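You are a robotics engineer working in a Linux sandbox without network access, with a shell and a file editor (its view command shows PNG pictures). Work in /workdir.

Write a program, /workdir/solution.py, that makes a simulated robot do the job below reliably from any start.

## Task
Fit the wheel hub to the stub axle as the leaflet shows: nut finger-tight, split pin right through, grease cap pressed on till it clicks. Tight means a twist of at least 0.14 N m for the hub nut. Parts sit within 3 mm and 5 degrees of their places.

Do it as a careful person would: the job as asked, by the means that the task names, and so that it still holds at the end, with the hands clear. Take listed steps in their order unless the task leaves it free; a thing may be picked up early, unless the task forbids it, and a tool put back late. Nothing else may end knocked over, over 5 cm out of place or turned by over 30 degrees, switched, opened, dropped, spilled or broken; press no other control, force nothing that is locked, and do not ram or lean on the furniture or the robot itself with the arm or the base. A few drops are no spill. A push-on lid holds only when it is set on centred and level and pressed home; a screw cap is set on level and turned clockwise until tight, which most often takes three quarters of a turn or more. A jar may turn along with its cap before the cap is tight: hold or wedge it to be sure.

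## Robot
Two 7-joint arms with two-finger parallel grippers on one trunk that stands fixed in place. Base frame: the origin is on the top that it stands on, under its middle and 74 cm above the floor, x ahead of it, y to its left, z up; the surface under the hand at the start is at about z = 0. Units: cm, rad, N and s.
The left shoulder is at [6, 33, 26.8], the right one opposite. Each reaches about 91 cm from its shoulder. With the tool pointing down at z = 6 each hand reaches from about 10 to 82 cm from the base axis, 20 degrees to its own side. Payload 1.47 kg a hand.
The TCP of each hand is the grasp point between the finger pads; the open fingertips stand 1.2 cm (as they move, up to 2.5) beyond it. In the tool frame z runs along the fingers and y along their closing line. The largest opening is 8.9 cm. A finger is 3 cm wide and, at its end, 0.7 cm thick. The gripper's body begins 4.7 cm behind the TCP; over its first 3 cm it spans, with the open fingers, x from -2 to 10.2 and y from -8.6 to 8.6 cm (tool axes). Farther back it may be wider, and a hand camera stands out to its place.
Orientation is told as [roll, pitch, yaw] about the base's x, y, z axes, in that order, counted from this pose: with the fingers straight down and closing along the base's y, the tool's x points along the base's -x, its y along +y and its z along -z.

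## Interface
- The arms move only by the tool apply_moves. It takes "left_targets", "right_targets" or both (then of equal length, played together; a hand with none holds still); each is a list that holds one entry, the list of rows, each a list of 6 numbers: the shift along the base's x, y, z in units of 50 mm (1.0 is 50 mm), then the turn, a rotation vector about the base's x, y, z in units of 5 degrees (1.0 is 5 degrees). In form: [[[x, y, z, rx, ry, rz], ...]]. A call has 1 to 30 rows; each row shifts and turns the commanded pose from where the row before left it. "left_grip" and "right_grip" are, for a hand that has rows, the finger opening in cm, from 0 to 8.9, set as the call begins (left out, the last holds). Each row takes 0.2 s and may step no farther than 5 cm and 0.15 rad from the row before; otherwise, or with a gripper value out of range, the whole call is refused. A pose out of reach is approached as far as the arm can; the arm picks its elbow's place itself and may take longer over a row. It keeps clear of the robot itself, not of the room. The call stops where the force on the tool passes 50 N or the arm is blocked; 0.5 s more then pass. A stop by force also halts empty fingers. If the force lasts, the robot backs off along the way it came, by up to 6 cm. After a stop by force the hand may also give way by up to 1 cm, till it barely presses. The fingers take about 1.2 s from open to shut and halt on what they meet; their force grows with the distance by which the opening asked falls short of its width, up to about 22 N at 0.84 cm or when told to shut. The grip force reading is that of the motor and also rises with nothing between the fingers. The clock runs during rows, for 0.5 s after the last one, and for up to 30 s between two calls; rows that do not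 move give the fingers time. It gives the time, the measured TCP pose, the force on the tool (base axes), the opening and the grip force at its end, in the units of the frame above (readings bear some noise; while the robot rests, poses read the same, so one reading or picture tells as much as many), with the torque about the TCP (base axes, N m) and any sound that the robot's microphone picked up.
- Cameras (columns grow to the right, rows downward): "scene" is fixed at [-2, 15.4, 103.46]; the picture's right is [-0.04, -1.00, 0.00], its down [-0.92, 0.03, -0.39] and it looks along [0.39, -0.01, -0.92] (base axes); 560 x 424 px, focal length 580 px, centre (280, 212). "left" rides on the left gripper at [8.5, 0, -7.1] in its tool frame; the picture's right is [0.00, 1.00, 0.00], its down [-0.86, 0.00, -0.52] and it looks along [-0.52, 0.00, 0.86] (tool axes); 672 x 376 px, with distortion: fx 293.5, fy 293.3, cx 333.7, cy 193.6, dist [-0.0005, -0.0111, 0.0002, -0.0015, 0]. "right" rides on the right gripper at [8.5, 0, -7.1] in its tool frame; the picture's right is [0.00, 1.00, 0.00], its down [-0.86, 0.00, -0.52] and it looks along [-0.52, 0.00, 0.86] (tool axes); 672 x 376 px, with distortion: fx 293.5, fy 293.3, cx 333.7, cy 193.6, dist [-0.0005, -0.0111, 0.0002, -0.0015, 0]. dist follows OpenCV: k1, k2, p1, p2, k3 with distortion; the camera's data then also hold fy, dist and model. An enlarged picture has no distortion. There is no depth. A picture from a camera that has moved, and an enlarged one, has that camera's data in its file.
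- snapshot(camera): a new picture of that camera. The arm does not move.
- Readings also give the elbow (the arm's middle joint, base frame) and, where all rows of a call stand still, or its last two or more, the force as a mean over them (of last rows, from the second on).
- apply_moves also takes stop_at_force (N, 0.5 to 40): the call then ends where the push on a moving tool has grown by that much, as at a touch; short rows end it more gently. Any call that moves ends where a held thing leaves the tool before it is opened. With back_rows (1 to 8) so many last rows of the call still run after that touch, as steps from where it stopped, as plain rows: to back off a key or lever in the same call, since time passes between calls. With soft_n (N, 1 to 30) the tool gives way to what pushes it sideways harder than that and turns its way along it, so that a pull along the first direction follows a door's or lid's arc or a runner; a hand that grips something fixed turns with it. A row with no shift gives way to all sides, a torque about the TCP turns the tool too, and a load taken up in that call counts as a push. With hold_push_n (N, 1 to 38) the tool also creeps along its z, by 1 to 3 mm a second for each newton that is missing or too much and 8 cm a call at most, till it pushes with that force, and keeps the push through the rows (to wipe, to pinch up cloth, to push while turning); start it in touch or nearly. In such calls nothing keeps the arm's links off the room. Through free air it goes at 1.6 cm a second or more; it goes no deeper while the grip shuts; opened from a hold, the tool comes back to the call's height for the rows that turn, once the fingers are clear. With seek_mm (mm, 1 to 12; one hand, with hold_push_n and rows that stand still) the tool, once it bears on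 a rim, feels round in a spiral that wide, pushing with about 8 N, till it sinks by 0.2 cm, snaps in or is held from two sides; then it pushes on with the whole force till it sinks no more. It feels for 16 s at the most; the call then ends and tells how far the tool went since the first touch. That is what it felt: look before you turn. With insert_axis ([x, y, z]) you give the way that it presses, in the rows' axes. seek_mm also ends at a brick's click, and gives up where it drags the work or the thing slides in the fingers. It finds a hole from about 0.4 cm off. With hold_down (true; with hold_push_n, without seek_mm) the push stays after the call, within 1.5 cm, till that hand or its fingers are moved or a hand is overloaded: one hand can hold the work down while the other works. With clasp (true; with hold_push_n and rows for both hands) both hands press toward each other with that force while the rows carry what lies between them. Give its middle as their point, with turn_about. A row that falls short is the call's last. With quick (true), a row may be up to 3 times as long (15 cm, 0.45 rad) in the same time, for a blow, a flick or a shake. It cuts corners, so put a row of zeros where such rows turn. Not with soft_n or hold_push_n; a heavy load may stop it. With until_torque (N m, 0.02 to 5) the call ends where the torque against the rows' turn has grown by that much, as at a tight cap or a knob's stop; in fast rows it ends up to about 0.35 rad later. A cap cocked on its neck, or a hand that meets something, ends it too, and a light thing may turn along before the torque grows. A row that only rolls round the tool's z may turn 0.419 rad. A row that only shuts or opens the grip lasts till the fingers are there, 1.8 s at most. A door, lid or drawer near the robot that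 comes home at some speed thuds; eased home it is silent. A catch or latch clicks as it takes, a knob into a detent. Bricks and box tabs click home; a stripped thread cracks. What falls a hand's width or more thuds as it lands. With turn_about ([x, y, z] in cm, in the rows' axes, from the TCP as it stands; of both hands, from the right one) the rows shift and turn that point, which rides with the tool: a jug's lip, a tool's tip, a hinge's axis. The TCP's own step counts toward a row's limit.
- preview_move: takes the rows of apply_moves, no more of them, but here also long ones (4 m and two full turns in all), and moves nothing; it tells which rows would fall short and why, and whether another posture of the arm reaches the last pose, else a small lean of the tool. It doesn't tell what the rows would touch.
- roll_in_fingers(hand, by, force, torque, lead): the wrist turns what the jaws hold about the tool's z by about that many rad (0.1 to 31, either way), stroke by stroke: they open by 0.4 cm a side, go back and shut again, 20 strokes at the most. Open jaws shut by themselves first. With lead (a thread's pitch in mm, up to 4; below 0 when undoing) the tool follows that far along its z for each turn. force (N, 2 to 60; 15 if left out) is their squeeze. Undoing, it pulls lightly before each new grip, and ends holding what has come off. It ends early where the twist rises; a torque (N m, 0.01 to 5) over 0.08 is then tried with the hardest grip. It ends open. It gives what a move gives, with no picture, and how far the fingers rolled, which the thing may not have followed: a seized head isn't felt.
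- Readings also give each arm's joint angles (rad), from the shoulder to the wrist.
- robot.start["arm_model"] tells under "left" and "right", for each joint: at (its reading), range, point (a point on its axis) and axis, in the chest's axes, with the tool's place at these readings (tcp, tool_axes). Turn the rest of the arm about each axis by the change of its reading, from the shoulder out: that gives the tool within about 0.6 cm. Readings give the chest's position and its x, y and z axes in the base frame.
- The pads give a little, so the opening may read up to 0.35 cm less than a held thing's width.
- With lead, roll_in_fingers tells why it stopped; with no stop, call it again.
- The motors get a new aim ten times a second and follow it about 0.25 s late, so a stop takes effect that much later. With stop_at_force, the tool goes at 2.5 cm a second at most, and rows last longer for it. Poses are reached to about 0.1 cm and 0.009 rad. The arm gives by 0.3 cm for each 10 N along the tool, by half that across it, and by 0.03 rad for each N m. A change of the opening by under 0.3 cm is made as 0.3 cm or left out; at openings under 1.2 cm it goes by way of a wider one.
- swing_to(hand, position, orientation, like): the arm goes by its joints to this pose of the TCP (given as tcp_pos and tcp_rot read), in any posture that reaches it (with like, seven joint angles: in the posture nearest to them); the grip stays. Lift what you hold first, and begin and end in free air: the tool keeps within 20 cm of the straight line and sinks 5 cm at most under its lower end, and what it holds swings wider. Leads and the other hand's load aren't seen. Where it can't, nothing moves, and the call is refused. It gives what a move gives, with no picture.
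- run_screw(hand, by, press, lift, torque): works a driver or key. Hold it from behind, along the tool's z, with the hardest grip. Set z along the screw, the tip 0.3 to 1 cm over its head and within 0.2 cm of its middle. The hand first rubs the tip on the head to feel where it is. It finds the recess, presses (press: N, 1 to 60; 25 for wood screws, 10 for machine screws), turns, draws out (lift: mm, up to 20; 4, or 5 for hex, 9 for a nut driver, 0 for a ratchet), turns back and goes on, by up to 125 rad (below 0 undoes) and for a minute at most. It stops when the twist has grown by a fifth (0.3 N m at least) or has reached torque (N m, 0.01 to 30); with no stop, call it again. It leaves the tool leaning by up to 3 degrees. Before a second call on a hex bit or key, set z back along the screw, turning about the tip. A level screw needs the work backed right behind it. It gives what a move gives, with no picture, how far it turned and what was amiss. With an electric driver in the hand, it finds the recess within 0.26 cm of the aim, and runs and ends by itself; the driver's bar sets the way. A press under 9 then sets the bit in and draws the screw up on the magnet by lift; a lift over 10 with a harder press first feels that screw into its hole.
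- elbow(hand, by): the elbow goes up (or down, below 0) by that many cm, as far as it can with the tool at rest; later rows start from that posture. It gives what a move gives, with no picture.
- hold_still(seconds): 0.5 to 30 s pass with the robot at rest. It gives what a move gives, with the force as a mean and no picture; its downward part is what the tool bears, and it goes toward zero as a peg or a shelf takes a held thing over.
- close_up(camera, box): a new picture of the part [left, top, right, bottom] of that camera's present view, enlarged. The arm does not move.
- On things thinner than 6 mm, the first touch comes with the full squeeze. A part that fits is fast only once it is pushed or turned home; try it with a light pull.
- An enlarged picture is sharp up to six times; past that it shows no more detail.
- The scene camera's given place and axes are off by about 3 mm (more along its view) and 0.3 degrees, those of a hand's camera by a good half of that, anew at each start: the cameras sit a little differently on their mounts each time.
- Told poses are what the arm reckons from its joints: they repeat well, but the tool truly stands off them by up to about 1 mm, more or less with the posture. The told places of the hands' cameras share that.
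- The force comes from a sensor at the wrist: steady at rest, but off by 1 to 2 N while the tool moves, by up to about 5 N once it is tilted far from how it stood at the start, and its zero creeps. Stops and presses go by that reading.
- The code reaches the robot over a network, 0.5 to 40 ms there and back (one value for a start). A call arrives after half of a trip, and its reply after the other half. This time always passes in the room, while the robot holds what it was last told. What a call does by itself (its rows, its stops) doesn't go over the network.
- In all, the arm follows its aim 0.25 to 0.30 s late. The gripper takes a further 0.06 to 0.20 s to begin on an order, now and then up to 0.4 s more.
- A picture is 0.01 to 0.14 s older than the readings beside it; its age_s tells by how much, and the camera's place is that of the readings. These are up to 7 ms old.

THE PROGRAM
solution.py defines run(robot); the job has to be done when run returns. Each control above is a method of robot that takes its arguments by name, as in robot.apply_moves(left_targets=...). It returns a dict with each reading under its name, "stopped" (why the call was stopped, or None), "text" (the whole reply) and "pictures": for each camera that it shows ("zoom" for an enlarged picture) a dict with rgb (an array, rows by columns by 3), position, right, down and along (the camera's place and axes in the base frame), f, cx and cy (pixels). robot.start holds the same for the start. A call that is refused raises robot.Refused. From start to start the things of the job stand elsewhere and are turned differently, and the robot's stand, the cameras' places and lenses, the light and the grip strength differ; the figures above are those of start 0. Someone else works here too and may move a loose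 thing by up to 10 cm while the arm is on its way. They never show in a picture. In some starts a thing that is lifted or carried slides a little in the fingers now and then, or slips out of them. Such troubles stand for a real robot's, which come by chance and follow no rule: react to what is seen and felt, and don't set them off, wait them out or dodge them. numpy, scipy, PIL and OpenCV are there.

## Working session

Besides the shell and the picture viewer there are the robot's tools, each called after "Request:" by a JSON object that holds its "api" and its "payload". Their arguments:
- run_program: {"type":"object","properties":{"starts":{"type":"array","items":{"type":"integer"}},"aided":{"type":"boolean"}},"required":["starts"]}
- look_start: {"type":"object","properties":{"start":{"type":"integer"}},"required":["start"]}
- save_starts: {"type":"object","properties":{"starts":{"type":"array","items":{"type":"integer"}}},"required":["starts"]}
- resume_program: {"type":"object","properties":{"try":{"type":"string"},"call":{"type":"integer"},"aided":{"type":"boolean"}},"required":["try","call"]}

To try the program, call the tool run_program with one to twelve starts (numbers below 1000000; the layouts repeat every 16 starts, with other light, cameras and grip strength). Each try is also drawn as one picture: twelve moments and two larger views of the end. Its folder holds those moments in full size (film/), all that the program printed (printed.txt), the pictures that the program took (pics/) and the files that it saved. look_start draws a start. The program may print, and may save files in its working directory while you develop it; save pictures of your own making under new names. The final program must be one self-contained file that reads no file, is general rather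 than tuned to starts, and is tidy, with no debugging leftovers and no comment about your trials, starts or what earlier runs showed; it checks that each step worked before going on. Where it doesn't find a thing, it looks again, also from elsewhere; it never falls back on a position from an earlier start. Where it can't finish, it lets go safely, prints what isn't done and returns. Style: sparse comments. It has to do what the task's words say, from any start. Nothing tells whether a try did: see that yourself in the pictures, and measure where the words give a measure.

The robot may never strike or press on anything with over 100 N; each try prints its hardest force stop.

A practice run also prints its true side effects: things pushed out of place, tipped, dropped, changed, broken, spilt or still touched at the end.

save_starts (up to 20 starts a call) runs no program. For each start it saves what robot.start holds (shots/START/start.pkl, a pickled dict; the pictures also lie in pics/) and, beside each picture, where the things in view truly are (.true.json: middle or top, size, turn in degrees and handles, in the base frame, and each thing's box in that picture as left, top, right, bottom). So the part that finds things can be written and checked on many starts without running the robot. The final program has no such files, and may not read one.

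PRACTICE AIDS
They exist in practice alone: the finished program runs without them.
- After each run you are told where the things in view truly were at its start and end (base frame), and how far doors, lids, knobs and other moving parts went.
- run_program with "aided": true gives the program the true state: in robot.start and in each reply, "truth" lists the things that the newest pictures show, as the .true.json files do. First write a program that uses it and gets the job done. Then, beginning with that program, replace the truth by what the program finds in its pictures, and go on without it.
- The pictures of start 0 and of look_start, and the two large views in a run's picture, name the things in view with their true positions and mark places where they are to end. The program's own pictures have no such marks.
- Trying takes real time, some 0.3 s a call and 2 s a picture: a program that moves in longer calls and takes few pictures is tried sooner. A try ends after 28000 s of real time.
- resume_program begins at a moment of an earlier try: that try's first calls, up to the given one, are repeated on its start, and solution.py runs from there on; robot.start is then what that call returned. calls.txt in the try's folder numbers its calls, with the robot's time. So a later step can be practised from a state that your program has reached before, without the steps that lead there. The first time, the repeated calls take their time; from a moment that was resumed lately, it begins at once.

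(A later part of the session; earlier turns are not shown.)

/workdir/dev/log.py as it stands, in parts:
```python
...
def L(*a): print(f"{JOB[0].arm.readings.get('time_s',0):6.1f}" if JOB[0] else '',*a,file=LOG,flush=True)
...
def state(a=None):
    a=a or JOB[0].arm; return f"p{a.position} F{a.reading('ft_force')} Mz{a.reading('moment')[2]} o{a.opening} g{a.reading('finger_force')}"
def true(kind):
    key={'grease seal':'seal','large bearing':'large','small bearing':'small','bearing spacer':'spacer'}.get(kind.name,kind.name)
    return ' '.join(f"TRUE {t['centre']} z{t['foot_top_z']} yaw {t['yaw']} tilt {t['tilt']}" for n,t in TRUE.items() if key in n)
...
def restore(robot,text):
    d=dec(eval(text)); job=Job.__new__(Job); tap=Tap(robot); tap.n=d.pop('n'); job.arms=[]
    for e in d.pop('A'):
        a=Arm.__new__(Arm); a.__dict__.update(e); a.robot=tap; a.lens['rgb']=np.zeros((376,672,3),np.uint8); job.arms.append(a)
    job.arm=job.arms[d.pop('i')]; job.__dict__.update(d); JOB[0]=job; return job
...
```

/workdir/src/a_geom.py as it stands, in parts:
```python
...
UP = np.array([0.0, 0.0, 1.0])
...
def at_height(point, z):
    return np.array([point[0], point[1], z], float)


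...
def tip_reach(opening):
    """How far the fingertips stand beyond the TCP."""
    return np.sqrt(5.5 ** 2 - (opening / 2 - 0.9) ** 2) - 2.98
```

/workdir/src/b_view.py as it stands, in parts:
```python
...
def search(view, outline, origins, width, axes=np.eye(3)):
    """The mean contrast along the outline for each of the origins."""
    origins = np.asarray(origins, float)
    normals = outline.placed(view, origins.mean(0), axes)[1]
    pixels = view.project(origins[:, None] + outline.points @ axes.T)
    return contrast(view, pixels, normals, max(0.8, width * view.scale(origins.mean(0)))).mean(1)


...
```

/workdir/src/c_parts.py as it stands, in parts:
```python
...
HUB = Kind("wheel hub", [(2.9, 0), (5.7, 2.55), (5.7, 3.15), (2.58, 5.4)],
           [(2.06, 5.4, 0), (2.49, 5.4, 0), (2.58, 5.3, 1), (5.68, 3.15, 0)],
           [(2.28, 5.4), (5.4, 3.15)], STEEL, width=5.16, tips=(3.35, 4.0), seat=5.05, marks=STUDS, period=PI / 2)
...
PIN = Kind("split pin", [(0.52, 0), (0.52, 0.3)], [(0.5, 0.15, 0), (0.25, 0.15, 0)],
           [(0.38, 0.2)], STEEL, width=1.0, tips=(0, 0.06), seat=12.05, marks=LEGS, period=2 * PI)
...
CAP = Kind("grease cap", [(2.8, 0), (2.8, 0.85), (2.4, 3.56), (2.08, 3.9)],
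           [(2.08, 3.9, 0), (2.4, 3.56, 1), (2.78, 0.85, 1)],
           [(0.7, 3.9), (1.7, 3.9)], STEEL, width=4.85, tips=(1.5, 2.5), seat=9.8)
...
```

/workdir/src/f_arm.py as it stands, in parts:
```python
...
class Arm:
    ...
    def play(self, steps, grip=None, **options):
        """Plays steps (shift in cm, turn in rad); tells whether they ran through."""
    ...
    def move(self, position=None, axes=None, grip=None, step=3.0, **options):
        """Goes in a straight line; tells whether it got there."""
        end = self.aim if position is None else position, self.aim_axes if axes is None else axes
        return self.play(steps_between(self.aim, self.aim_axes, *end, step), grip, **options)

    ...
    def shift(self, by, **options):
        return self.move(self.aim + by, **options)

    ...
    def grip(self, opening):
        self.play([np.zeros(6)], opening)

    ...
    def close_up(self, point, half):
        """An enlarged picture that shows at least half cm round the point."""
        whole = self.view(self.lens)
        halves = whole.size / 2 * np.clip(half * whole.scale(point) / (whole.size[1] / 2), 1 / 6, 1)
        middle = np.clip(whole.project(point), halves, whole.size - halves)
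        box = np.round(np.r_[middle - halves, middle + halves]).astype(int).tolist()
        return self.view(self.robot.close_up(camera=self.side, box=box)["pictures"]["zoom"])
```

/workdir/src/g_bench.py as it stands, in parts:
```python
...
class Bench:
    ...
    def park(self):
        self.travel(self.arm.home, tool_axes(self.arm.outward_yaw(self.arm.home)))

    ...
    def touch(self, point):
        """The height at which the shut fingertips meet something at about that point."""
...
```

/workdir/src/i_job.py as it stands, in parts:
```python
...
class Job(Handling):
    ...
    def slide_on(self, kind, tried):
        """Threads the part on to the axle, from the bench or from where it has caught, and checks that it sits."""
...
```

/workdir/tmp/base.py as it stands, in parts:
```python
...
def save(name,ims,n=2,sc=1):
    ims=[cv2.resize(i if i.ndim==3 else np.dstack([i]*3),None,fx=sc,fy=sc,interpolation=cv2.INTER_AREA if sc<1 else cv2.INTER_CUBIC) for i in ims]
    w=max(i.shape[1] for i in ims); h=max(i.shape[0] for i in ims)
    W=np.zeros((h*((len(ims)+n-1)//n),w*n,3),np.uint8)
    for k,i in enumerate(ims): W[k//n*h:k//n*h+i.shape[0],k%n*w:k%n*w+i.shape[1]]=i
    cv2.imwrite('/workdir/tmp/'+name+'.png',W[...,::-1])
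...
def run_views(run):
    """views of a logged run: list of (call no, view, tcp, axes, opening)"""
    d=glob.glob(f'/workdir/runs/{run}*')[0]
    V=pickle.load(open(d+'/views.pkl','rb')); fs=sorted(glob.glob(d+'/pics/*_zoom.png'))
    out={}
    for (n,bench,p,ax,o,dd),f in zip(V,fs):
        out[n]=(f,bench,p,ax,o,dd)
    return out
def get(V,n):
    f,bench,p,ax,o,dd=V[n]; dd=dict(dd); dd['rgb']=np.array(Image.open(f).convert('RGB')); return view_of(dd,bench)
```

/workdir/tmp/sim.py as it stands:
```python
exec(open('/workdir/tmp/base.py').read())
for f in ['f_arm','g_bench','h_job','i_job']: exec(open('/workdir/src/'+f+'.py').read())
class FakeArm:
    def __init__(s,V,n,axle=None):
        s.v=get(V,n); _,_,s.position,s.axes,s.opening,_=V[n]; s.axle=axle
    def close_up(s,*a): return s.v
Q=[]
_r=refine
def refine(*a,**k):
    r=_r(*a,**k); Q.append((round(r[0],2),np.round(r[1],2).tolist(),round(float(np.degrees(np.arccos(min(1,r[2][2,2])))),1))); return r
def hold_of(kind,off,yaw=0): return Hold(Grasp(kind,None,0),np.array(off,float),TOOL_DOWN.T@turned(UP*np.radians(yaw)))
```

```bash
cd /workdir && for s in 40 46; do echo "--- $s"; dev/lg 037_start$s 0 4000 210 | awk '/state split pin/{p=1} p' | head -42; done
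```

```text
--- 40
 427.6 state split pin #273
 427.6 plan_grasp -> <right turn 0 lean 0 shift 1.25> 
 432.9 approach -> <split pin [49.65 -27.97 1.3] 143.3 q0.81> <right turn 0 lean 0 shift 1.25> #277 TRUE [48.3,-27.0,1.5] z[1.3,1.6] yaw -36.0 tilt 0
 437.6 #281 [50.7,-28.75,3.83] F [-0.1,0.1,0.4] ['st 10: touch']
 443.7 pick -> <hold [-1.29 -0. 2.52] pitch -0.3 yaw -0.2> p[50.63 -28.75 10.81] F[0. 0.1 -0.4] Mz0.0 o0.95 g27.9
 446.9 measure_hold -> <hold [-1.38 -0.01 2.52] pitch -0.3 yaw 1.8> #288 A0.64[40.67 -19.4 13.43]t0 B0.68[39.21 -17.91 11.41]t11 o0.95 g27.7 was [-1.29 -0. 2.52] TRUE [39.5,-18.4,13.6] z[13.4,13.7] yaw -44.0 ti
 447.8 measure_hold -> <hold [-1.37 -0.01 2.52] pitch -0.3 yaw 1.8> #290 A0.64[40.71 -19.49 13.41]t0 B0.70[39.31 -17.99 11.68]t1 o0.95 g27.6 was [-1.38 -0.01 2.52] TRUE [39.6,-18.4,13.6] z[13.4,13.7] yaw -45.0 
 449.4 axle_in -> [36.77 -15.56 0.] from [36.77 -15.55 0.]
 460.2 fit_pin -> <split pin [37.75 -16.54 12.22] 134.9 q0.00> #300TRUE [36.7,-15.6,12.2] z[12.0,12.5] yaw -46.0 tilt 15
 460.2 fit ======== split pin #300
 460.2 state centring ring #300
 460.2 plan_grasp -> <right turn 170 lean 0 shift 0> 
 464.4 approach -> <centring ring [45.61 -39.53 0.06] -0.0 q0.80> <right turn 170 lean 0 shift 0> #304 TRUE [45.6,-39.5,0.5] z[0.0,1.0] yaw 99.0 tilt 0
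 474.1 pick -> <hold [0.04 0. 2.31] pitch -0.2 yaw -0.3> p[45.58 -39.52 9.35] F[0. 0.3 -0.1] Mz0.01 o5.92 g27.2
 479.2 measure_hold -> <hold [0.02 0.01 2.33] pitch -0.3 yaw -0.3> #315 A0.82[36.79 -15.55 13.81]t0 B0.82[36.79 -15.55 13.81]t0 o5.92 g26.8 was [0.04 0. 2.31] TRUE [36.8,-15.6,14.3] z[13.8,14.8] yaw 154.0 tilt 
 480.8 #318 [36.79,-15.53,12.5] F [0.3,0.0,-0.1] ['st 14: touch']
 484.1 #319 [36.81,-15.52,12.07] F [-0.1,0.2,0.2] ['st 4: touch']
 487.8 measure_hold -> <hold [-0.11 0.01 2.29] pitch 11.4 yaw -0.3> #321 A0.33[36.65 -15.72 13.84]t0 B0.79[36.72 -15.65 13.86]t12 o5.88 g27.0 was [0.02 0.01 2.33] TRUE [36.8,-15.6,14.3] z[13.1,15.6] yaw 153.0 t
 488.9 measure_hold -> <hold [-0.1 0.01 2.29] pitch 11.3 yaw -0.3> #323 A0.80[36.84 -15.59 13.86]t1 B0.80[36.84 -15.59 13.87]t1 o5.88 g27.6 was [-0.11 0.01 2.29] TRUE [36.8,-15.6,14.3] z[13.8,14.8] yaw 153.0 ti
 491.3 #327 [36.57,-15.8,12.52] F [0.3,0.4,-0.1] ['st 14: touch']
 494.6 #328 [36.54,-15.81,11.87] F [0.7,0.2,-0.4] ['st 4: touch']
 498.3 measure_hold -> <hold [-0.17 0.01 2.24] pitch 18.9 yaw -0.3> #330 A0.57[36.6 -15.65 13.85]t0 B0.83[36.71 -15.54 13.91]t8 o5.88 g27.6 was [-0.1 0.01 2.29] TRUE [36.7,-15.5,14.4] z[13.4,15.4] yaw 153.0 til
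 499.3 measure_hold -> <hold [-0.17 0.01 2.25] pitch 19.0 yaw -0.3> #332 A0.83[36.78 -15.5 13.84]t0 B0.83[36.78 -15.51 13.83]t1 o5.88 g27.2 was [-0.17 0.01 2.24] TRUE [36.7,-15.5,14.3] z[13.7,14.8] yaw 153.0 ti
 501.7 #336 [36.31,-15.91,12.43] F [0.5,0.8,-0.2] ['st 14: touch']
 505.0 #337 [36.31,-15.96,10.6] F [0.9,0.5,0.4] ['st 8: touch']
 510.0 measure_hold -> <hold [-0.21 0.01 2.22] pitch 22.5 yaw -0.3> #339 A0.61[36.73 -15.51 13.9]t0 B0.83[36.69 -15.54 13.89]t3 o5.88 g27.0 was [-0.17 0.01 2.25] TRUE [36.7,-15.5,14.3] z[13.6,15.1] yaw 153.0 ti
 510.9 measure_hold -> <hold [-0.2 0.01 2.21] pitch 22.7 yaw -0.3> #341 A0.77[36.78 -15.55 13.8]t0 B0.77[36.77 -15.56 13.78]t1 o5.88 g27.5 was [-0.21 0.01 2.22] TRUE [36.7,-15.5,14.3] z[13.7,14.8] yaw 153.0 til
 512.5 #344 [36.2,-16.07,10.65] F [0.5,1.1,0.9] ['st 20: touch']
 517.0 #345 [36.2,-16.06,10.65] F [0.3,1.2,1.2] ['st 3: touch']
 520.9 measure_hold -> <hold [-0.2 0.01 2.22] pitch 22.8 yaw -0.3> #347 A0.76[36.66 -15.62 13.78]t0 B0.74[36.65 -15.62 13.77]t0 o5.88 g27.4 was [-0.2 0.01 2.21] TRUE [36.6,-15.6,14.2] z[13.7,14.8] yaw 153.0 til
 522.5 #350 [36.28,-16.07,12.4] F [0.3,1.0,0.2] ['st 14: touch']
 525.8 #351 [36.26,-16.04,11.32] F [0.9,1.2,-1.3] ['st 6: touch']
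 530.1 measure_hold -> <hold [-0.25 0.01 2.19] pitch 28.1 yaw -0.3> #353 A0.58[36.87 -15.63 13.92]t0 B0.75[36.81 -15.7 13.9]t5 o5.88 g27.3 was [-0.2 0.01 2.22] TRUE [36.8,-15.7,14.3] z[13.5,15.2] yaw 153.0 tilt
 531.0 measure_hold -> <hold [-0.25 0.01 2.19] pitch 28.1 yaw -0.3> #355 A0.73[36.76 -15.6 13.94]t0 B0.73[36.76 -15.6 13.93]t0 o5.88 g27.4 was [-0.25 0.01 2.19] TRUE [36.7,-15.6,14.4] z[13.8,14.9] yaw 153.0 til
 533.4 #359 [36.36,-16.06,12.47] F [0.7,0.7,0.2] ['st 14: touch']
 536.7 #360 [36.33,-16.04,12.2] F [0.8,1.2,0.1] ['st 3: touch']
 540.0 measure_hold -> <hold [-0.2 0.01 2.18] pitch 28.3 yaw -0.3> #362 A0.60[36.95 -15.48 13.88]t0 B0.63[36.69 -15.73 12.74]t6 o5.88 g27.2 was [-0.25 0.01 2.19] TRUE [36.9,-15.5,14.3] z[13.3,15.3] yaw 152.0 ti
 542.4 #366 [36.28,-16.01,12.19] F [1.5,0.1,0.4] ['st 14: touch']
 545.8 #367 [36.22,-16.07,12.08] F [1.5,0.5,0.5] ['st 3: touch']
 549.1 measure_hold -> <hold [-0.2 0.01 2.18] pitch 28.3 yaw -0.3> #369 A0.60[36.82 -15.46 13.84]t0 B0.64[36.5 -15.76 12.72]t12 o5.88 g27.3 was [-0.2 0.01 2.18] TRUE [36.7,-15.5,14.3] z[13.0,15.7] yaw 152.0 til
 550.8 TROUBLE in lower : the centring ring does not go down the axle p[36.21 -16.05 15.87] F[0.7 0.9 -0.1] Mz-0.01 o5.88 g26.9
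 558.4 #377 [45.63,-39.52,4.04] F [-0.1,0.2,0.3] ['st 20: touch']
--- 46
 657.7 state split pin #477
 657.7 plan_grasp -> <left turn 180 lean 0 shift -1.25> 
 662.9 approach -> <split pin [14.33 7.05 1.3] 41.9 q0.51> <left turn 180 lean 0 shift -1.25> #481 TRUE [15.5,8.1,1.5] z[1.3,1.6] yaw -139.0 tilt 0
 667.6 #485 [13.39,6.21,3.81] F [0.5,-0.5,1.0] ['st 9: touch']
 673.6 pick -> <hold [1.27 -0. 2.52] pitch 0.0 yaw -180.0> p[13.42 6.23 10.9] F[0.4 -0.8 0.2] Mz0.01 o0.95 g28.5
 678.4 measure_hold -> <hold [1.3 -0. 2.51] pitch -0.0 yaw -179.2> #493 A0.76[30.05 15.8 13.4]t0 B0.73[29.34 15.06 12.11]t10 o0.95 g28.0 was [1.27 -0. 2.52] TRUE [31.2,17.0,13.6] z[13.4,13.8] yaw -134.0 tilt 0
 680.0 axle_in -> [33.92 19.7 -0.04] from [33.92 19.7 -0.04]
 690.8 fit_pin -> <split pin [32.95 18.71 12.18] 45.3 q0.00> #503TRUE [34.0,19.8,12.2] z[12.0,12.5] yaw -135.0 tilt 15
 690.8 fit ======== split pin #503
 690.8 state centring ring #503
 690.8 plan_grasp -> <left turn 185 lean 0 shift 0> 
 698.6 approach -> <centring ring [19.51 -19.68 0.08] -0.0 q0.90> <left turn 185 lean 0 shift 0> #508 TRUE [19.5,-19.7,0.5] z[0.0,1.0] yaw 62.0 tilt 0
 707.4 pick -> <hold [-0.04 0. 2.31] pitch 0.2 yaw -0.0> p[19.52 -19.65 9.31] F[0.2 -0.8 0.2] Mz0.01 o5.92 g26.6
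 715.5 measure_hold -> <hold [-0. 0.01 2.32] pitch 0.3 yaw -0.0> #518 A0.79[33.94 19.71 13.7]t0 B0.79[33.94 19.71 13.69]t0 o5.92 g27.2 was [-0.04 0. 2.31] TRUE [33.9,19.8,14.2] z[13.7,14.7] yaw 12.0 tilt 1
 717.2 #521 [33.89,19.73,11.75] F [0.8,-1.0,-0.7] ['st 16: touch']
 721.0 #522 [33.89,19.73,11.71] F [0.2,-0.7,0.0] ['st 3: touch']
 724.4 measure_hold -> <hold [-0.07 0.01 2.32] pitch 6.2 yaw -0.0> #524 A0.42[33.74 19.91 13.88]t0 B0.81[33.91 19.76 13.89]t6 o5.92 g27.2 was [-0. 0.01 2.32] TRUE [33.9,19.8,14.4] z[13.5,15.3] yaw 13.0 tilt 6
 725.4 measure_hold -> <hold [-0.07 0.01 2.32] pitch 6.1 yaw -0.0> #526 A0.82[33.91 19.68 13.86]t0 B0.82[33.91 19.68 13.86]t0 o5.92 g26.7 was [-0.07 0.01 2.32] TRUE [33.9,19.7,14.4] z[13.9,14.9] yaw 12.0 tilt 0
 727.8 #530 [33.85,19.81,12.47] F [0.2,-0.9,0.2] ['st 14: touch']
 731.1 #531 [33.84,19.85,12.03] F [0.4,-0.7,0.7] ['st 4: touch']
 734.8 measure_hold -> <hold [-0.18 0.01 2.27] pitch 18.6 yaw -0.0> #533 A0.37[33.89 19.78 13.89]t0 B0.86[33.89 19.78 13.91]t12 o5.92 g27.4 was [-0.07 0.01 2.32] TRUE [34.0,19.8,14.4] z[13.0,15.8] yaw 13.0 tilt
 735.9 measure_hold -> <hold [-0.18 0.01 2.27] pitch 18.6 yaw -0.0> #535 A0.82[33.89 19.74 13.79]t0 B0.83[33.88 19.74 13.79]t0 o5.92 g27.4 was [-0.18 0.01 2.27] TRUE [33.9,19.8,14.3] z[13.7,14.8] yaw 12.0 tilt 
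 737.5 #538 [33.47,20.17,12.39] F [0.5,-0.4,-0.2] ['st 14: touch']
 740.9 #539 [33.47,20.22,11.25] F [1.3,-1.7,-1.5] ['st 6: touch']
 745.1 measure_hold -> <hold [-0.2 0.01 2.23] pitch 22.0 yaw -0.0> #541 A0.55[33.76 19.9 13.82]t0 B0.87[33.85 19.81 13.91]t3 o5.92 g27.2 was [-0.18 0.01 2.27] TRUE [33.8,19.8,14.4] z[13.6,15.2] yaw 12.0 tilt 4
 746.0 measure_hold -> <hold [-0.19 0. 2.23] pitch 22.4 yaw -0.0> #543 A0.81[33.95 19.66 13.92]t0 B0.80[33.94 19.67 13.89]t1 o5.92 g27.0 was [-0.2 0.01 2.23] TRUE [33.9,19.7,14.4] z[13.8,14.9] yaw 12.0 tilt 1
 748.4 #547 [33.39,20.14,12.43] F [0.4,-0.5,0.4] ['st 13: touch']
 751.6 #548 [33.42,20.2,12.32] F [1.5,-0.1,-0.4] ['st 4: touch']
 755.0 measure_hold -> <hold [-0.26 0. 2.21] pitch 29.1 yaw -0.0> #550 A0.56[33.88 19.6 13.86]t0 B0.77[33.78 19.7 13.83]t7 o5.92 g27.6 was [-0.19 0. 2.23] TRUE [33.8,19.7,14.3] z[13.4,15.3] yaw 13.0 tilt 6
 755.9 measure_hold -> <hold [-0.25 0. 2.2] pitch 29.1 yaw -0.0> #552 A0.75[33.85 19.63 13.86]t0 B0.77[33.85 19.63 13.86]t0 o5.92 g26.9 was [-0.26 0. 2.21] TRUE [33.9,19.7,14.3] z[13.8,14.9] yaw 13.0 tilt 1
 758.3 #556 [33.37,20.19,12.48] F [0.4,-0.7,0.0] ['st 13: touch']
 762.6 #557 [33.39,20.15,12.46] F [0.4,-0.8,0.1] ['st 3: touch']
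 765.6 measure_hold -> <hold [-0.23 0.01 2.19] pitch 29.3 yaw -0.0> #559 A0.62[33.97 19.62 13.81]t0 B0.71[33.94 19.65 13.8]t3 o5.92 g27.4 was [-0.25 0. 2.2] TRUE [34.1,19.8,14.2] z[13.5,15.0] yaw 13.0 tilt 3
 767.2 #562 [33.45,20.25,12.52] F [-0.1,-1.4,0.8] ['st 13: touch']
 770.4 #563 [33.46,20.25,12.5] F [0.0,-1.1,1.0] ['st 3: touch']
 773.4 measure_hold -> <hold [-0.23 0.01 2.17] pitch 29.5 yaw -0.0> #565 A0.66[34.04 19.72 13.81]t0 B0.73[34.01 19.75 13.79]t3 o5.92 g27.7 was [-0.23 0.01 2.19] TRUE [34.1,19.9,14.2] z[13.5,14.9] yaw 13.0 tilt 
 775.8 #569 [33.35,20.3,12.53] F [0.0,-1.3,1.0] ['st 13: touch']
 778.9 #570 [33.37,20.28,12.47] F [0.3,-0.4,1.1] ['st 3: touch']
 781.9 measure_hold -> <hold [-0.22 0.01 2.15] pitch 29.8 yaw -0.0> #572 A0.71[33.95 19.75 13.75]t1 B0.75[33.93 19.77 13.72]t3 o5.92 g27.1 was [-0.23 0.01 2.17] TRUE [34.1,19.9,14.2] z[13.4,14.9] yaw 13.0 tilt 
 783.6 TROUBLE in lower : the centring ring does not go down the axle p[33.32 20.27 15.7] F[0.4 -0.6 0.1] Mz-0.02 o5.92 g27.4
 794.5 #580 [19.48,-19.68,3.77] F [0.3,-0.6,0.2] ['st 21: touch']
 801.5 put_back #582
```

```bash
cd /workdir && for s in 33 35 36 40 44 46 47; do echo "--- $s"; dev/lg 037_start$s 0 4000 200 | awk '/state split pin/{p=1} /state centring/{p=0} p' | grep -E "fit_pin|TROUBLE|touch" | tail -3;  dev/lg 037_start$s 0 4000 200 | awk '/state grease cap/{p=1} p' | tail -7; done; cat > tmp/t1.py <<'E'
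exec(open('/workdir/tmp/sim.py').read())
ims=[]
for s in (35,36,40,44):
    V=run_views(f'037_start{s}')
    import re
    n=int(re.search(r'fit_pin.*#(\d+)',open(f'/workdir/runs/037_start{s}/log.txt').read()).group(1))
    ims.append(get(V,n).rgb)
save('m',ims,2)
E
python3 tmp/t1.py
```

```text
--- 33
 564.7 #414 [64.05,-38.14,3.93] F [-0.6,0.3,0.9] ['st 9: touch']
 589.5 fit_pin -> <split pin [34.36 -20.1 12.3] 134.8 q0.00> #432TRUE [36.4,-18.9,8.3] z[8.1,8.4] yaw -100.0 tilt 179
--- 35
 501.1 #347 [17.64,-4.5,3.8] F [-0.3,-0.1,0.5] ['st 11: touch']
 523.7 fit_pin -> <split pin [24.99 21.55 12.19] 90.0 q0.00> #364TRUE [25.0,23.2,12.2] z[12.0,12.5] yaw -90.0 tilt 15
 609.5 measure_hold -> <hold [0.08 0. 3.85] pitch -0.3 yaw -0.3> #426 A0.65[25.12 23.01 13.74]t0 B0.72[24.91 23.01 13.62]t1 o4.9 g27.6 was [-0.06 0. 3.82] TRUE [24.9,23.0,15.7] z[13.7,17.6] yaw 49.0 t
 611.8 #430 [25.02,23.0,14.02] F [0.0,-0.6,-0.8] ['st 15: touch']
 615.2 #431 [25.02,22.97,13.68] F [-0.3,-0.3,0.2] ['st 3: touch']
 616.5 lower foot [0.1 -0.04 9.86] p[25.02 22.97 13.68] F[-0.3 -0.3 0.2] Mz0.01 o4.9 g27.2
 618.9 on_axle -> <grease cap [24.93 22.97 9.77] 0.0 q0.78> True #434 A0.78[24.93 22.97 9.77]t0 B0.78[24.91 22.97 9.77]t1 TRUE [24.9,23.0,11.8] z[9.8,13.7] yaw 50.0 tilt 0
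 622.0 #438 [25.0,22.97,16.11] F [-0.1,-0.1,0.7] ['heard: snap','st 10: touch']
 628.5 fit ======== grease cap #440
--- 36
 501.4 #343 [63.99,-38.95,3.81] F [0.6,0.4,0.1] ['st 10: touch']
 525.3 fit_pin -> <split pin [37.76 -16.57 12.22] 135.3 q0.00> #360TRUE [36.7,-15.6,12.2] z[12.0,12.5] yaw -45.0 tilt 15
 582.4 measure_hold -> <hold [0.09 0.01 3.85] pitch -0.4 yaw -0.1> #397 A0.61[36.83 -15.49 13.69]t0 B0.73[36.72 -15.6 13.61]t1 o4.92 g27.1 was [0.01 0. 3.82] TRUE [36.7,-15.6,15.6] z[13.7,17.6] yaw 83
 584.9 #401 [36.82,-15.51,13.7] F [0.0,0.6,0.1] ['st 15: touch']
 588.5 lower foot [0.09 0.06 9.84] p[36.82 -15.51 13.7] F[0. 0.6 0.1] Mz0.01 o4.92 g27.2
 591.1 on_axle -> <grease cap [36.74 -15.56 9.79] -0.0 q0.76> True #404 A0.76[36.74 -15.56 9.79]t0 B0.78[36.71 -15.57 9.78]t1 TRUE [36.7,-15.6,11.8] z[9.8,13.7] yaw 83.0 tilt 0
 594.3 #408 [36.87,-15.54,16.12] F [0.0,0.3,-0.1] ['st 11: touch']
 596.9 #409 [36.9,-15.49,15.99] F [-2.9,-1.9,11.6] ['heard: snap']
 600.9 fit ======== grease cap #410
--- 40
 437.6 #281 [50.7,-28.75,3.83] F [-0.1,0.1,0.4] ['st 10: touch']
 460.2 fit_pin -> <split pin [37.75 -16.54 12.22] 134.9 q0.00> #300TRUE [36.7,-15.6,12.2] z[12.0,12.5] yaw -46.0 tilt 15
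1062.2 measure_hold -> <hold [0.05 0.01 3.86] pitch -0.4 yaw 0.0> #752 A0.68[36.83 -15.5 13.84]t0 B0.73[36.71 -15.63 13.74]t1 o4.88 g27.4 was [-0.05 -0. 3.83] TRUE [36.7,-15.7,15.7] z[13.8,17.7] yaw -
1063.8 #755 [36.79,-15.48,13.69] F [0.2,0.2,0.3] ['st 15: touch']
1067.6 lower foot [0.05 0.08 9.82] p[36.79 -15.48 13.69] F[0.2 0.2 0.3] Mz0.01 o4.88 g27.1
1069.9 on_axle -> <grease cap [36.73 -15.57 9.8] -0.0 q0.80> True #758 A0.80[36.73 -15.57 9.8]t0 B0.82[36.73 -15.57 9.81]t0 TRUE [36.7,-15.6,11.8] z[9.8,13.7] yaw -152.0 tilt 0
1073.1 #762 [36.81,-15.5,16.11] F [-0.1,0.2,0.3] ['st 12: touch']
1075.9 #763 [36.89,-15.47,15.98] F [-3.9,-2.8,11.9] ['heard: snap']
1079.8 fit ======== grease cap #764
--- 44
 461.0 #309 [41.49,-57.2,3.8] F [0.2,-0.4,0.7] ['st 9: touch']
 485.4 fit_pin -> <split pin [35.05 -28.41 12.19] 89.9 q0.00> #329TRUE [35.0,-26.7,12.2] z[12.0,12.5] yaw -89.0 tilt 10
 574.9 pick -> <hold [-0.02 0. 3.88] pitch 0.3 yaw -0.2> p[42.17 -37.87 10.9] F[0.3 -0.1 0.] Mz0.0 o4.92 g22.5
 579.7 measure_hold -> <hold [0.09 -0.01 3.9] pitch 0.1 yaw -0.2> #382 A0.67[35.25 -26.99 13.78]t0 B0.67[35.08 -26.98 13.68]t0 o4.92 g22.9 was [-0.02 0. 3.88] TRUE [35.0,-27.0,15.7] z[13.7,17.6] yaw -
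 581.4 #385 [35.06,-26.94,13.73] F [0.2,-0.2,1.5] ['st 15: touch']
 585.0 lower foot [0.13 0.01 9.86] p[35.06 -26.94 13.73] F[0.2 -0.2 1.5] Mz0.0 o4.92 g22.9
 587.4 on_axle -> <grease cap [35.02 -26.96 9.79] -0.0 q0.86> True #388 A0.86[35.02 -26.96 9.79]t0 B0.91[35. -26.96 9.8]t1 TRUE [34.9,-27.0,11.8] z[9.8,13.7] yaw -136.0 tilt 0
 590.6 #392 [35.14,-26.95,16.11] F [0.4,-0.2,1.0] ['heard: snap','st 11: touch']
 597.3 fit ======== grease cap #394
--- 46
 667.6 #485 [13.39,6.21,3.81] F [0.5,-0.5,1.0] ['st 9: touch']
 690.8 fit_pin -> <split pin [32.95 18.71 12.18] 45.3 q0.00> #503TRUE [34.0,19.8,12.2] z[12.0,12.5] yaw -135.0 tilt 15
1245.0 measure_hold -> <hold [0.02 0.02 3.85] pitch -0.1 yaw -0.1> #890 A0.61[33.98 19.61 13.63]t0 B0.72[33.86 19.74 13.53]t0 o4.88 g26.6 was [-0.04 -0. 3.83] TRUE [33.9,19.8,15.6] z[13.6,17.5] yaw -6
1247.4 #894 [33.96,19.69,13.69] F [1.1,-1.2,1.1] ['st 15: touch']
1251.1 lower foot [0.05 -0.05 9.88] p[33.96 19.69 13.69] F[1.1 -1.2 1.1] Mz0.02 o4.88 g27.4
1253.5 on_axle -> <grease cap [33.83 19.71 9.79] 0.0 q0.83> True #897 A0.83[33.83 19.71 9.79]t0 B0.83[33.83 19.71 9.8]t0 TRUE [33.9,19.8,11.8] z[9.8,13.7] yaw -6.0 tilt 0
1256.6 #901 [33.94,19.73,16.08] F [0.6,-0.6,1.2] ['st 11: touch']
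1259.4 #902 [33.94,19.69,15.95] F [-2.5,1.6,11.3] ['heard: snap']
1263.3 fit ======== grease cap #903
--- 47
 509.8 #334 [58.59,-32.74,3.8] F [0.6,0.1,0.9] ['st 10: touch']
 532.1 fit_pin -> <split pin [34.26 -13.06 12.2] 135.2 q0.00> #350TRUE [33.2,-12.0,12.2] z[12.0,12.5] yaw -45.0 tilt 15
 581.6 measure_hold -> <hold [0.07 0.01 3.92] pitch -0.4 yaw -0.1> #383 A0.60[33.27 -11.96 13.79]t0 B0.68[33.18 -12.05 13.72]t0 o4.92 g27.1 was [0. -0. 3.89] TRUE [33.2,-12.1,15.8] z[13.8,17.7] yaw 13
 584.0 #387 [33.14,-12.11,14.29] F [0.8,0.0,-0.4] ['st 14: touch']
 588.4 lower foot [0. 0.07 9.78] p[33.19 -11.98 13.68] F[0.8 1.5 5.8] Mz0.0 o4.92 g26.8
 591.7 on_axle -> <grease cap [33.15 -12.01 9.77] -0.0 q0.79> True #391 A0.79[33.15 -12.01 9.77]t0 B0.80[33.14 -12.03 9.77]t1 TRUE [33.2,-12.0,11.8] z[9.8,13.7] yaw 137.0 tilt 0
 594.8 #395 [33.18,-12.07,16.09] F [0.8,0.1,0.6] ['st 10: touch']
 597.4 #396 [33.22,-12.01,15.96] F [-1.4,-2.8,11.9] ['heard: snap']
 601.3 fit ======== grease cap #397
```

View /workdir/tmp/m.png

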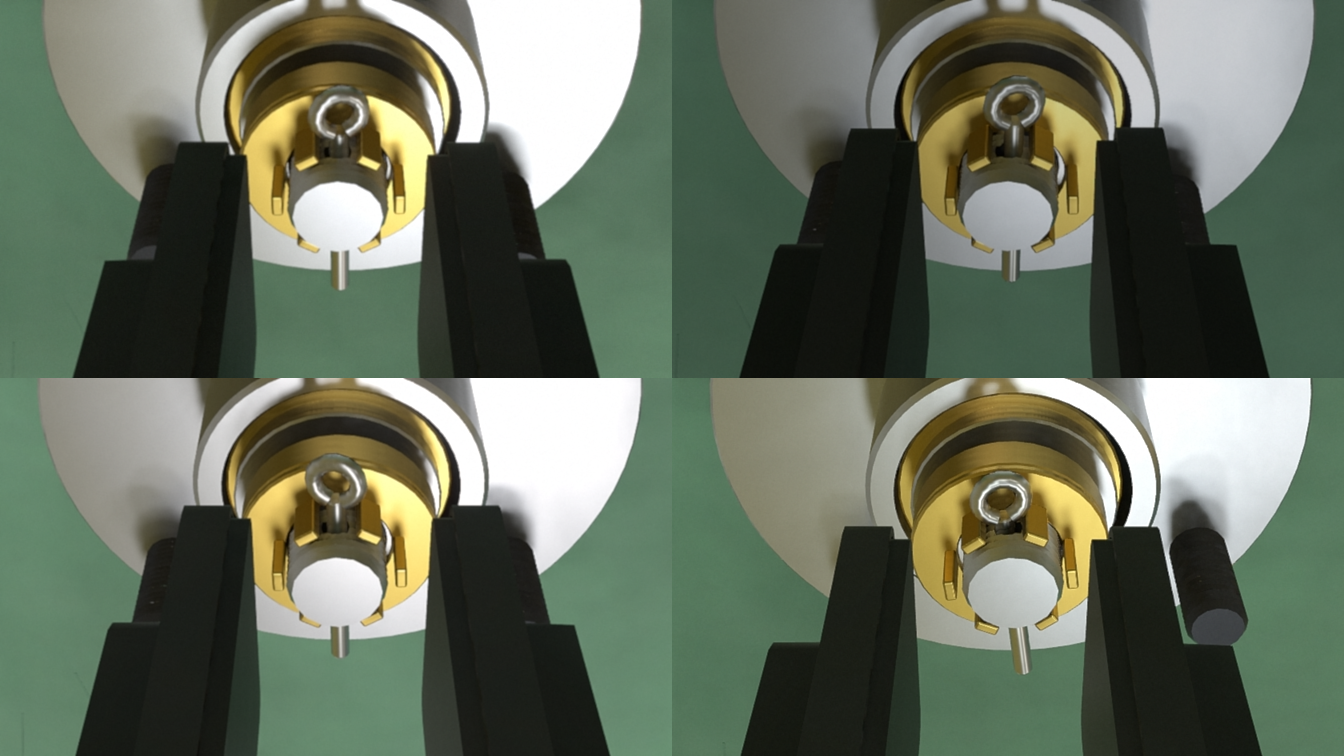

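```bash
cd /workdir && tail -5 runs/037_start35/printed.txt; tail -8 runs/037_start35/calls.txt; ls runs/037_start35/film runs/037_start35/pics | tail -30; python3 - <<'E'
from PIL import Image
import glob
for s in (35,36):
    print([ (f,Image.open(f).size) for f in sorted(glob.glob(f'/workdir/runs/037_start{s}/film/*.png'))[-3:]])
E
```

```text
TROUBLE 139.7 the large bearing does not sit in its place
TROUBLE 154.4 the large bearing is not in the hand as it should be
TROUBLE 181.1 the large bearing is not in the hand as it should be
TROUBLE 541.5 the left arm was held up on its way
436 621.3 s apply_moves
437 622.0 s apply_moves
438 624.6 s apply_moves
439 627.1 s apply_moves
440 628.5 s apply_moves
441 631.8 s apply_moves
442 633.7 s apply_moves
443 635.0 s swing_to
387_zoom.json
387_zoom.png
398_zoom.json
398_zoom.png
401_zoom.json
401_zoom.png
408_zoom.json
408_zoom.png
412_zoom.json
412_zoom.png
425_left.json
425_left.png
426_zoom.json
426_zoom.png
430_zoom.json
430_zoom.png
442_zoom.json
442_zoom.png
448_zoom.json
448_zoom.png
450_zoom.json
450_zoom.png
457_zoom.json
457_zoom.png
462_zoom.json
462_zoom.png
473_zoom.json
473_zoom.png
481_zoom.json
481_zoom.png
[('/workdir/runs/037_start35/film/09_409s.png', (640, 400)), ('/workdir/runs/037_start35/film/10_562s.png', (640, 400)), ('/workdir/runs/037_start35/film/11_635s.png', (640, 400))]
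[('/workdir/runs/037_start36/film/09_391s.png', (640, 400)), ('/workdir/runs/037_start36/film/10_547s.png', (640, 400)), ('/workdir/runs/037_start36/film/11_608s.png', (640, 400))]
```

```bash
cd /workdir && cat > dev/cap1.py <<'E'


def run(robot):
    job = restore(robot, STATE)
    cap = job.slide_on(CAP, [])
    arm = job.arm
    top = arm.axle + (CAP.seat + CAP.height) * UP
    def look():
        arm.shift(5 * UP, step=1.5, grip=6); arm.close_up(top, 4); L('look', true(CAP), true(PIN), true(HUB))
    for force in (0, 6, 12, 20, 30, 38, 0):
        z = job.touch(top); L('touch', round(z, 3), state())
        if force:
            arm.play([np.zeros(6)] * 10, hold_push_n=force); L('pressed', force, state(), arm.readings['text'][-300:].replace('\n', ' | '))
        look()
    job.park()
E
dev/rs 037_start35 cap dev/cap1.py
```

```text
runs/037_start35/state_greasecap.txt call 411
```

Request:
{"api": "resume_program", "payload": {"try": "037_start35", "call": 411, "aided": true}}

```text
start 35: the program ran to its end; ended at 689 s after 73 calls; force stops 0; side effects: none; picture: runs/038_start35/film.png
truly, at the start (base frame, cm): brown grease seal middle [14.5, 24.8, 0.4], turned -71.0 degrees; large taper bearing middle [37.4, 47.8, 0.8], turned 4.0 degrees; black bearing spacer middle [30.0, 44.7, 1.1], turned 105.0 degrees; wheel hub middle [29.5, 33.2, 2.7], turned -29.0 degrees; thrust washer middle [22.0, 3.4, 1.5], turned -118.0 degrees; slotted nut lock middle [11.5, -4.0, 0.9], turned -28.0 degrees; split pin middle [19.0, -2.0, 1.5], turned -118.0 degrees; orange centring ring middle [25.1, -12.9, 0.5], turned 69.0 degrees; hub nut middle [4.7, 17.2, 0.5], turned -38.0 degrees; grease cap middle [20.3, 13.5, 1.9], turned -40.0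 degrees; leaflet middle [52.9, 17.7, 13.3], turned -100.0 degrees; ribbed parts rest middle [20.4, 0.5, 0.7], turned -118.0 degrees
truly, at the end (base frame, cm): large taper bearing middle [25.0, 23.0, 5.8], turned -43.0 degrees; wheel hub middle [25.0, 23.0, 7.8], turned -92.0 degrees; orange centring ring middle [25.0, 22.9, 8.6], turned -142.0 degrees; grease cap middle [25.1, 23.0, 11.8], turned 49.0 degrees
```

```bash
cd /workdir; ls runs | tail -3; cat $(ls -d runs/* | tail -1)/log.txt | sed -e 's/  */ /g' | cut -c1-420
```

```text
037_start46
037_start47
038_start35
 588.8 plan_grasp -> <left turn 90 lean 0 shift 0> 
 594.0 approach -> <grease cap [20.28 13.38 0.04] -0.0 q0.96> <left turn 90 lean 0 shift 0> #415 TRUE [20.3, 13.5, 1.9] z[0.0, 3.9] yaw -40.0 tilt 0
 602.8 pick -> <hold [-0.1 0. 3.86] pitch 0.2 yaw -0.0> p[20.22 13.34 10.91] F[ 0. -0.5 -1. ] Mz0.0 o4.9 g27.0
 608.7 measure_hold -> <hold [-0.2 -0. 4. ] pitch 0.9 yaw -0.0> #425 A0.65[25.07 23.08 13.76]t0 B0.80[24.88 23.09 13.65]t1 o4.9 g27.2 was [-0.1 0. 3.86] TRUE [24.9, 23.1, 15.7] z[13.7, 17.6] yaw 50.0 tilt 0
 611.0 #429 apply_moves [25.13, 23.01, 13.69] F [-0.2, -0.6, 0.8] ['stopped in row 15 (left hand): touch']
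 614.7 lower -> None foot [-0.03 0.02 9.72] p[25.13 23.01 13.69] F[-0.2 -0.6 0.8] Mz0.0 o4.9 g27.3
 617.2 on_axle -> <grease cap [24.99 23.05 9.76] -0.0 q0.81> True #432 A0.81[24.99 23.05 9.76]t0 B0.18[24.93 22.99 10.9 ]t2 TRUE [24.9, 23.0, 11.8] z[9.8, 13.7] yaw 49.0 tilt 0
 620.3 #436 apply_moves [24.94, 23.07, 16.08] F [0.0, -0.6, 0.8] ['stopped in row 11 (left hand): touch']
 622.9 touch 13.634 p[24.94 23.07 16.08] F[ 0. -0.6 0.8] Mz0.01 o0.0 g22.1
 624.2 look TRUE [25.0, 23.0, 11.8] z[9.8, 13.7] yaw 50.0 tilt 0 TRUE [25.0, 23.2, 12.2] z[12.0, 12.5] yaw -90.0 tilt 15 TRUE [24.9, 23.0, 7.8] z[5.1, 10.5] yaw -92.0 tilt 0
 627.6 #442 apply_moves [24.97, 23.03, 16.1] F [-0.2, -0.5, 1.2] ['stopped in row 12 (left hand): touch']
 630.5 touch 13.654 p[24.97 23.03 16.1 ] F[-0.2 -0.5 1.2] Mz0.01 o0.0 g22.1
 633.1 pressed 6 p[25.01 23.01 16.07] F[-3. 0.4 6.7] Mz0.01 o0.0 g22.1 89 | right_finger_force: 0.0 | right_joint angles: [0.564, -0.295, 0.096, 1.15, 0.037, 2.285, -2.461] | right_elbow: [2.7, -34.5, 56.4] | left joints allow a turn about the tool's z of: [4.712, -2.967] | chest position: [-0.01, 0.01, 26.8] | chest axes: [[1.0, 0.0, 0.0001], [0.0, 1.0, 0.0], [-0.0001, 0.0, 1.0]]
 633.1 #444 apply_moves [24.94, 23.1, 20.75] F [0.0, -0.7, -0.1] ['heard: snap']
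 634.4 look TRUE [25.0, 23.0, 11.8] z[9.8, 13.7] yaw 49.0 tilt 0 TRUE [25.0, 23.2, 12.2] z[12.0, 12.5] yaw -90.0 tilt 15 TRUE [25.0, 23.0, 7.8] z[5.1, 10.5] yaw -92.0 tilt 0
 637.8 #449 apply_moves [24.9, 23.07, 16.08] F [-0.2, -0.8, 0.5] ['stopped in row 7 (left hand): touch']
 639.8 touch 13.634 p[24.9 23.07 16.08] F[-0.2 -0.8 0.5] Mz0.01 o0.0 g21.9
 642.3 pressed 12 p[25.02 23.04 16.09] F[-5.1 0.2 10.8] Mz-0.01 o0.0 g22.3 t_finger_force: 0.0 | right_joint angles: [0.564, -0.295, 0.096, 1.15, 0.037, 2.285, -2.461] | right_elbow: [2.7, -34.5, 56.4] | left joints allow a turn about the tool's z of: [4.712, -2.967] | chest position: [-0.01, 0.01, 26.8] | chest axes: [[1.0, 0.0, 0.0001], [0.0, 1.0, 0.0001], [-0.0001, -0.0001, 1.0]]
 643.6 look TRUE [25.0, 23.0, 11.8] z[9.8, 13.7] yaw 49.0 tilt 0 TRUE [25.0, 23.2, 12.2] z[12.0, 12.5] yaw -90.0 tilt 15 TRUE [25.0, 23.0, 7.8] z[5.1, 10.5] yaw -92.0 tilt 0
 647.1 #456 apply_moves [24.98, 23.01, 16.12] F [-0.5, -0.6, 0.8] ['stopped in row 11 (left hand): touch']
 649.8 touch 13.674 p[24.98 23.01 16.12] F[-0.5 -0.6 0.8] Mz0.0 o0.0 g22.4
 652.4 pressed 20 p[25.1 22.94 16.1 ] F[-6.5 3.9 19.9] Mz-0.02 o0.0 g21.3 t_finger_force: 0.0 | right_joint angles: [0.564, -0.295, 0.096, 1.15, 0.037, 2.285, -2.461] | right_elbow: [2.7, -34.5, 56.4] | left joints allow a turn about the tool's z of: [4.712, -3.491] | chest position: [-0.01, 0.01, 26.8] | chest axes: [[1.0, 0.0, 0.0002], [0.0, 1.0, 0.0001], [-0.0002, -0.0001, 1.0]]
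 653.7 look TRUE [25.0, 23.0, 11.8] z[9.8, 13.7] yaw 49.0 tilt 0 TRUE [25.0, 23.2, 12.2] z[12.0, 12.5] yaw -90.0 tilt 15 TRUE [25.0, 23.0, 7.8] z[5.1, 10.5] yaw -92.0 tilt 0
 656.9 #463 apply_moves [25.02, 23.0, 16.1] F [-0.3, -0.5, 0.8] ['stopped in row 11 (left hand): touch']
 659.6 touch 13.654 p[25.02 23. 16.1 ] F[-0.3 -0.5 0.8] Mz0.01 o0.0 g22.0
 662.1 pressed 30 p[25.18 22.9 16.09] F[-11.6 6.8 30.4] Mz-0.03 o0.0 g21.1 t_finger_force: 0.1 | right_joint angles: [0.564, -0.295, 0.096, 1.15, 0.037, 2.285, -2.461] | right_elbow: [2.7, -34.5, 56.4] | left joints allow a turn about the tool's z of: [4.712, -3.491] | chest position: [-0.02, 0.01, 26.8] | chest axes: [[1.0, 0.0, 0.0003], [0.0, 1.0, 0.0002], [-0.0003, -0.0002, 1.0]]
 663.4 look TRUE [25.1, 23.0, 11.8] z[9.8, 13.7] yaw 49.0 tilt 0 TRUE [25.0, 23.2, 12.2] z[12.0, 12.5] yaw -90.0 tilt 15 TRUE [25.0, 23.0, 7.8] z[5.1, 10.5] yaw -92.0 tilt 0
 666.8 #470 apply_moves [25.09, 23.02, 16.1] F [-0.3, -0.5, 0.4] ['stopped in row 11 (left hand): touch']
 669.5 touch 13.654 p[25.09 23.02 16.1 ] F[-0.3 -0.5 0.4] Mz0.0 o0.0 g22.2
 672.1 pressed 38 p[25.21 22.96 16.06] F[-16.1 9.7 39.9] Mz-0.03 o0.0 g21.9 t_finger_force: 0.0 | right_joint angles: [0.564, -0.295, 0.096, 1.15, 0.037, 2.285, -2.461] | right_elbow: [2.7, -34.5, 56.4] | left joints allow a turn about the tool's z of: [4.538, -3.491] | chest position: [-0.02, -0.0, 26.8] | chest axes: [[1.0, 0.0, 0.0004], [0.0, 1.0, 0.0003], [-0.0004, -0.0003, 1.0]]
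 673.4 look TRUE [25.1, 23.0, 11.8] z[9.8, 13.7] yaw 49.0 tilt 0 TRUE [25.0, 23.2, 12.2] z[12.0, 12.5] yaw -90.0 tilt 15 TRUE [25.0, 23.0, 7.8] z[5.1, 10.5] yaw -92.0 tilt 0
 676.6 #477 apply_moves [25.0, 22.98, 16.09] F [-0.4, -0.6, 0.6] ['stopped in row 11 (left hand): touch']
 679.3 touch 13.644 p[25. 22.98 16.09] F[-0.4 -0.6 0.6] Mz0.0 o0.0 g21.8
 680.6 look TRUE [25.1, 23.0, 11.8] z[9.8, 13.7] yaw 49.0 tilt 0 TRUE [25.0, 23.2, 12.2] z[12.0, 12.5] yaw -90.0 tilt 15 TRUE [25.0, 23.0, 7.8] z[5.1, 10.5] yaw -92.0 tilt 0
```

```bash
cd /workdir && cat > dev/cap1.py <<'E'


def run(robot):
    job = restore(robot, STATE)
    cap = job.slide_on(CAP, [])
    arm = job.arm
    top = arm.axle + (CAP.seat + CAP.height) * UP
    def look():
        arm.move(at_height(top, 19), step=1.5, grip=6); arm.close_up(top, 4); L('look', true(CAP), true(PIN), true(HUB))
    arm.grip(0)
    arm.move(top + (tip_reach(0) + 0.4) * UP)
    arm.play([np.zeros(6)] * 10, hold_push_n=20); L('pressed', state())
    look()
    arm.move(top + 0.4 * UP, step=1); arm.grip(0); L(state())
    r = arm.shift(0.6 * UP, step=0.1, stop_at_force=4); L('pull', r, state())
    arm.grip(6)
    look()
    job.park()
E
dev/rs 037_start35 cap dev/cap1.py
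```

```text
runs/037_start35/state_greasecap.txt call 411
```

Request:
{"api": "resume_program", "payload": {"try": "037_start35", "call": 411, "aided": true}}

```text
start 35: the program ran to its end; ended at 638 s after 37 calls; force stops 0; side effects: none; picture: runs/039_start35/film.png
truly, at the start (base frame, cm): brown grease seal middle [14.5, 24.8, 0.4], turned -71.0 degrees; large taper bearing middle [37.4, 47.8, 0.8], turned 4.0 degrees; black bearing spacer middle [30.0, 44.7, 1.1], turned 105.0 degrees; wheel hub middle [29.5, 33.2, 2.7], turned -29.0 degrees; thrust washer middle [22.0, 3.4, 1.5], turned -118.0 degrees; slotted nut lock middle [11.5, -4.0, 0.9], turned -28.0 degrees; split pin middle [19.0, -2.0, 1.5], turned -118.0 degrees; orange centring ring middle [25.1, -12.9, 0.5], turned 69.0 degrees; hub nut middle [4.7, 17.2, 0.5], turned -38.0 degrees; grease cap middle [20.3, 13.5, 1.9], turned -40.0 degrees; leaflet middle [52.9, 17.7, 13.3], turned -100.0 degrees; ribbed parts rest middle [20.4, 0.5, 0.7], turned -118.0 degrees
truly, at the end (base frame, cm): wheel hub middle [25.0, 23.0, 7.8], turned -91.0 degrees; small taper bearing middle [25.0, 23.0, 9.5], turned -82.0 degrees; thrust washer middle [25.0, 23.0, 10.4], turned -25.0 degrees; slotted nut lock middle [25.0, 23.0, 11.9], turned -30.0 degrees; split pin middle [25.0, 23.2, 12.2], turned -90.0 degrees; orange centring ring middle [25.0, 23.0, 8.6], turned -142.0 degrees; grease cap middle [25.0, 23.0, 11.6], turned 51.0 degrees
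```

```bash
cd /workdir; cat $(ls -d runs/* | tail -1)/log.txt | sed -e 's/  */ /g' | cut -c1-300 | tail -12
```

```text
 608.7 measure_hold -> <hold [-0.13 0.01 4.36] pitch 0.7 yaw -0.0> #425 A0.31[25.27 23.01 13.79]t0 B0.71[24.89 23. 13.33]t0 o4.9 g27.1 was [-0.05 0. 3.9 ] TRUE [24.9, 23.0, 15.4] z[13.4, 17.3] yaw 51.0 tilt 1
 609.6 measure_hold -> <hold [-0.13 0.01 4.36] pitch 0.6 yaw -0.0> #427 A0.73[25. 23.02 13.73]t0 B0.73[25. 23.02 13.73]t0 o4.9 g27.6 was [-0.13 0.01 4.36] TRUE [25.0, 23.0, 15.8] z[13.8, 17.7] yaw 51.0 tilt 1
 611.9 #431 apply_moves [25.11, 22.98, 14.08] F [-0.5, -0.4, 0.8] ['stopped in row 15 (left hand): touch']
 615.6 lower -> None foot [ 0.02 -0.03 9.74] p[25.11 22.98 14.08] F[-0.5 -0.4 0.8] Mz0.0 o4.9 g27.2
 618.1 on_axle -> <grease cap [25. 22.99 9.75] 0.0 q0.79> True #434 A0.79[25. 22.99 9.75]t0 B0.20[25.02 22.99 10.21]t13 TRUE [25.0, 23.0, 11.8] z[9.8, 13.7] yaw 51.0 tilt 0
 620.4 #437 apply_moves [25.12, 22.93, 15.95] F [-8.2, 2.4, 20.4] ['heard: snap']
 623.0 pressed p[25.12 22.93 15.95] F[-8.2 2.4 20.4] Mz-0.01 o0.0 g22.1
 624.6 look TRUE [25.0, 23.0, 11.6] z[9.7, 13.6] yaw 51.0 tilt 0 TRUE [25.0, 23.2, 12.2] z[12.0, 12.5] yaw -90.0 tilt 15 TRUE [25.0, 23.0, 7.8] z[5.1, 10.5] yaw -92.0 tilt 0
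 628.0 p[24.99 22.99 14.12] F[-0.1 -0.5 -0.1] Mz0.01 o4.9 g27.2
 628.0 #442 apply_moves [24.96, 23.01, 14.12] F [-0.7, -0.2, -0.1] ['stopped in row 4 (left hand): touch']
 629.3 pull False p[24.96 23.01 14.12] F[-0.7 -0.2 -0.1] Mz0.01 o4.9 g27.7
 631.7 look TRUE [25.0, 23.0, 11.6] z[9.7, 13.6] yaw 51.0 tilt 0 TRUE [25.0, 23.2, 12.2] z[12.0, 12.5] yaw -90.0 tilt 15 TRUE [25.0, 23.0, 7.8] z[5.1, 10.5] yaw -91.0 tilt 0
```

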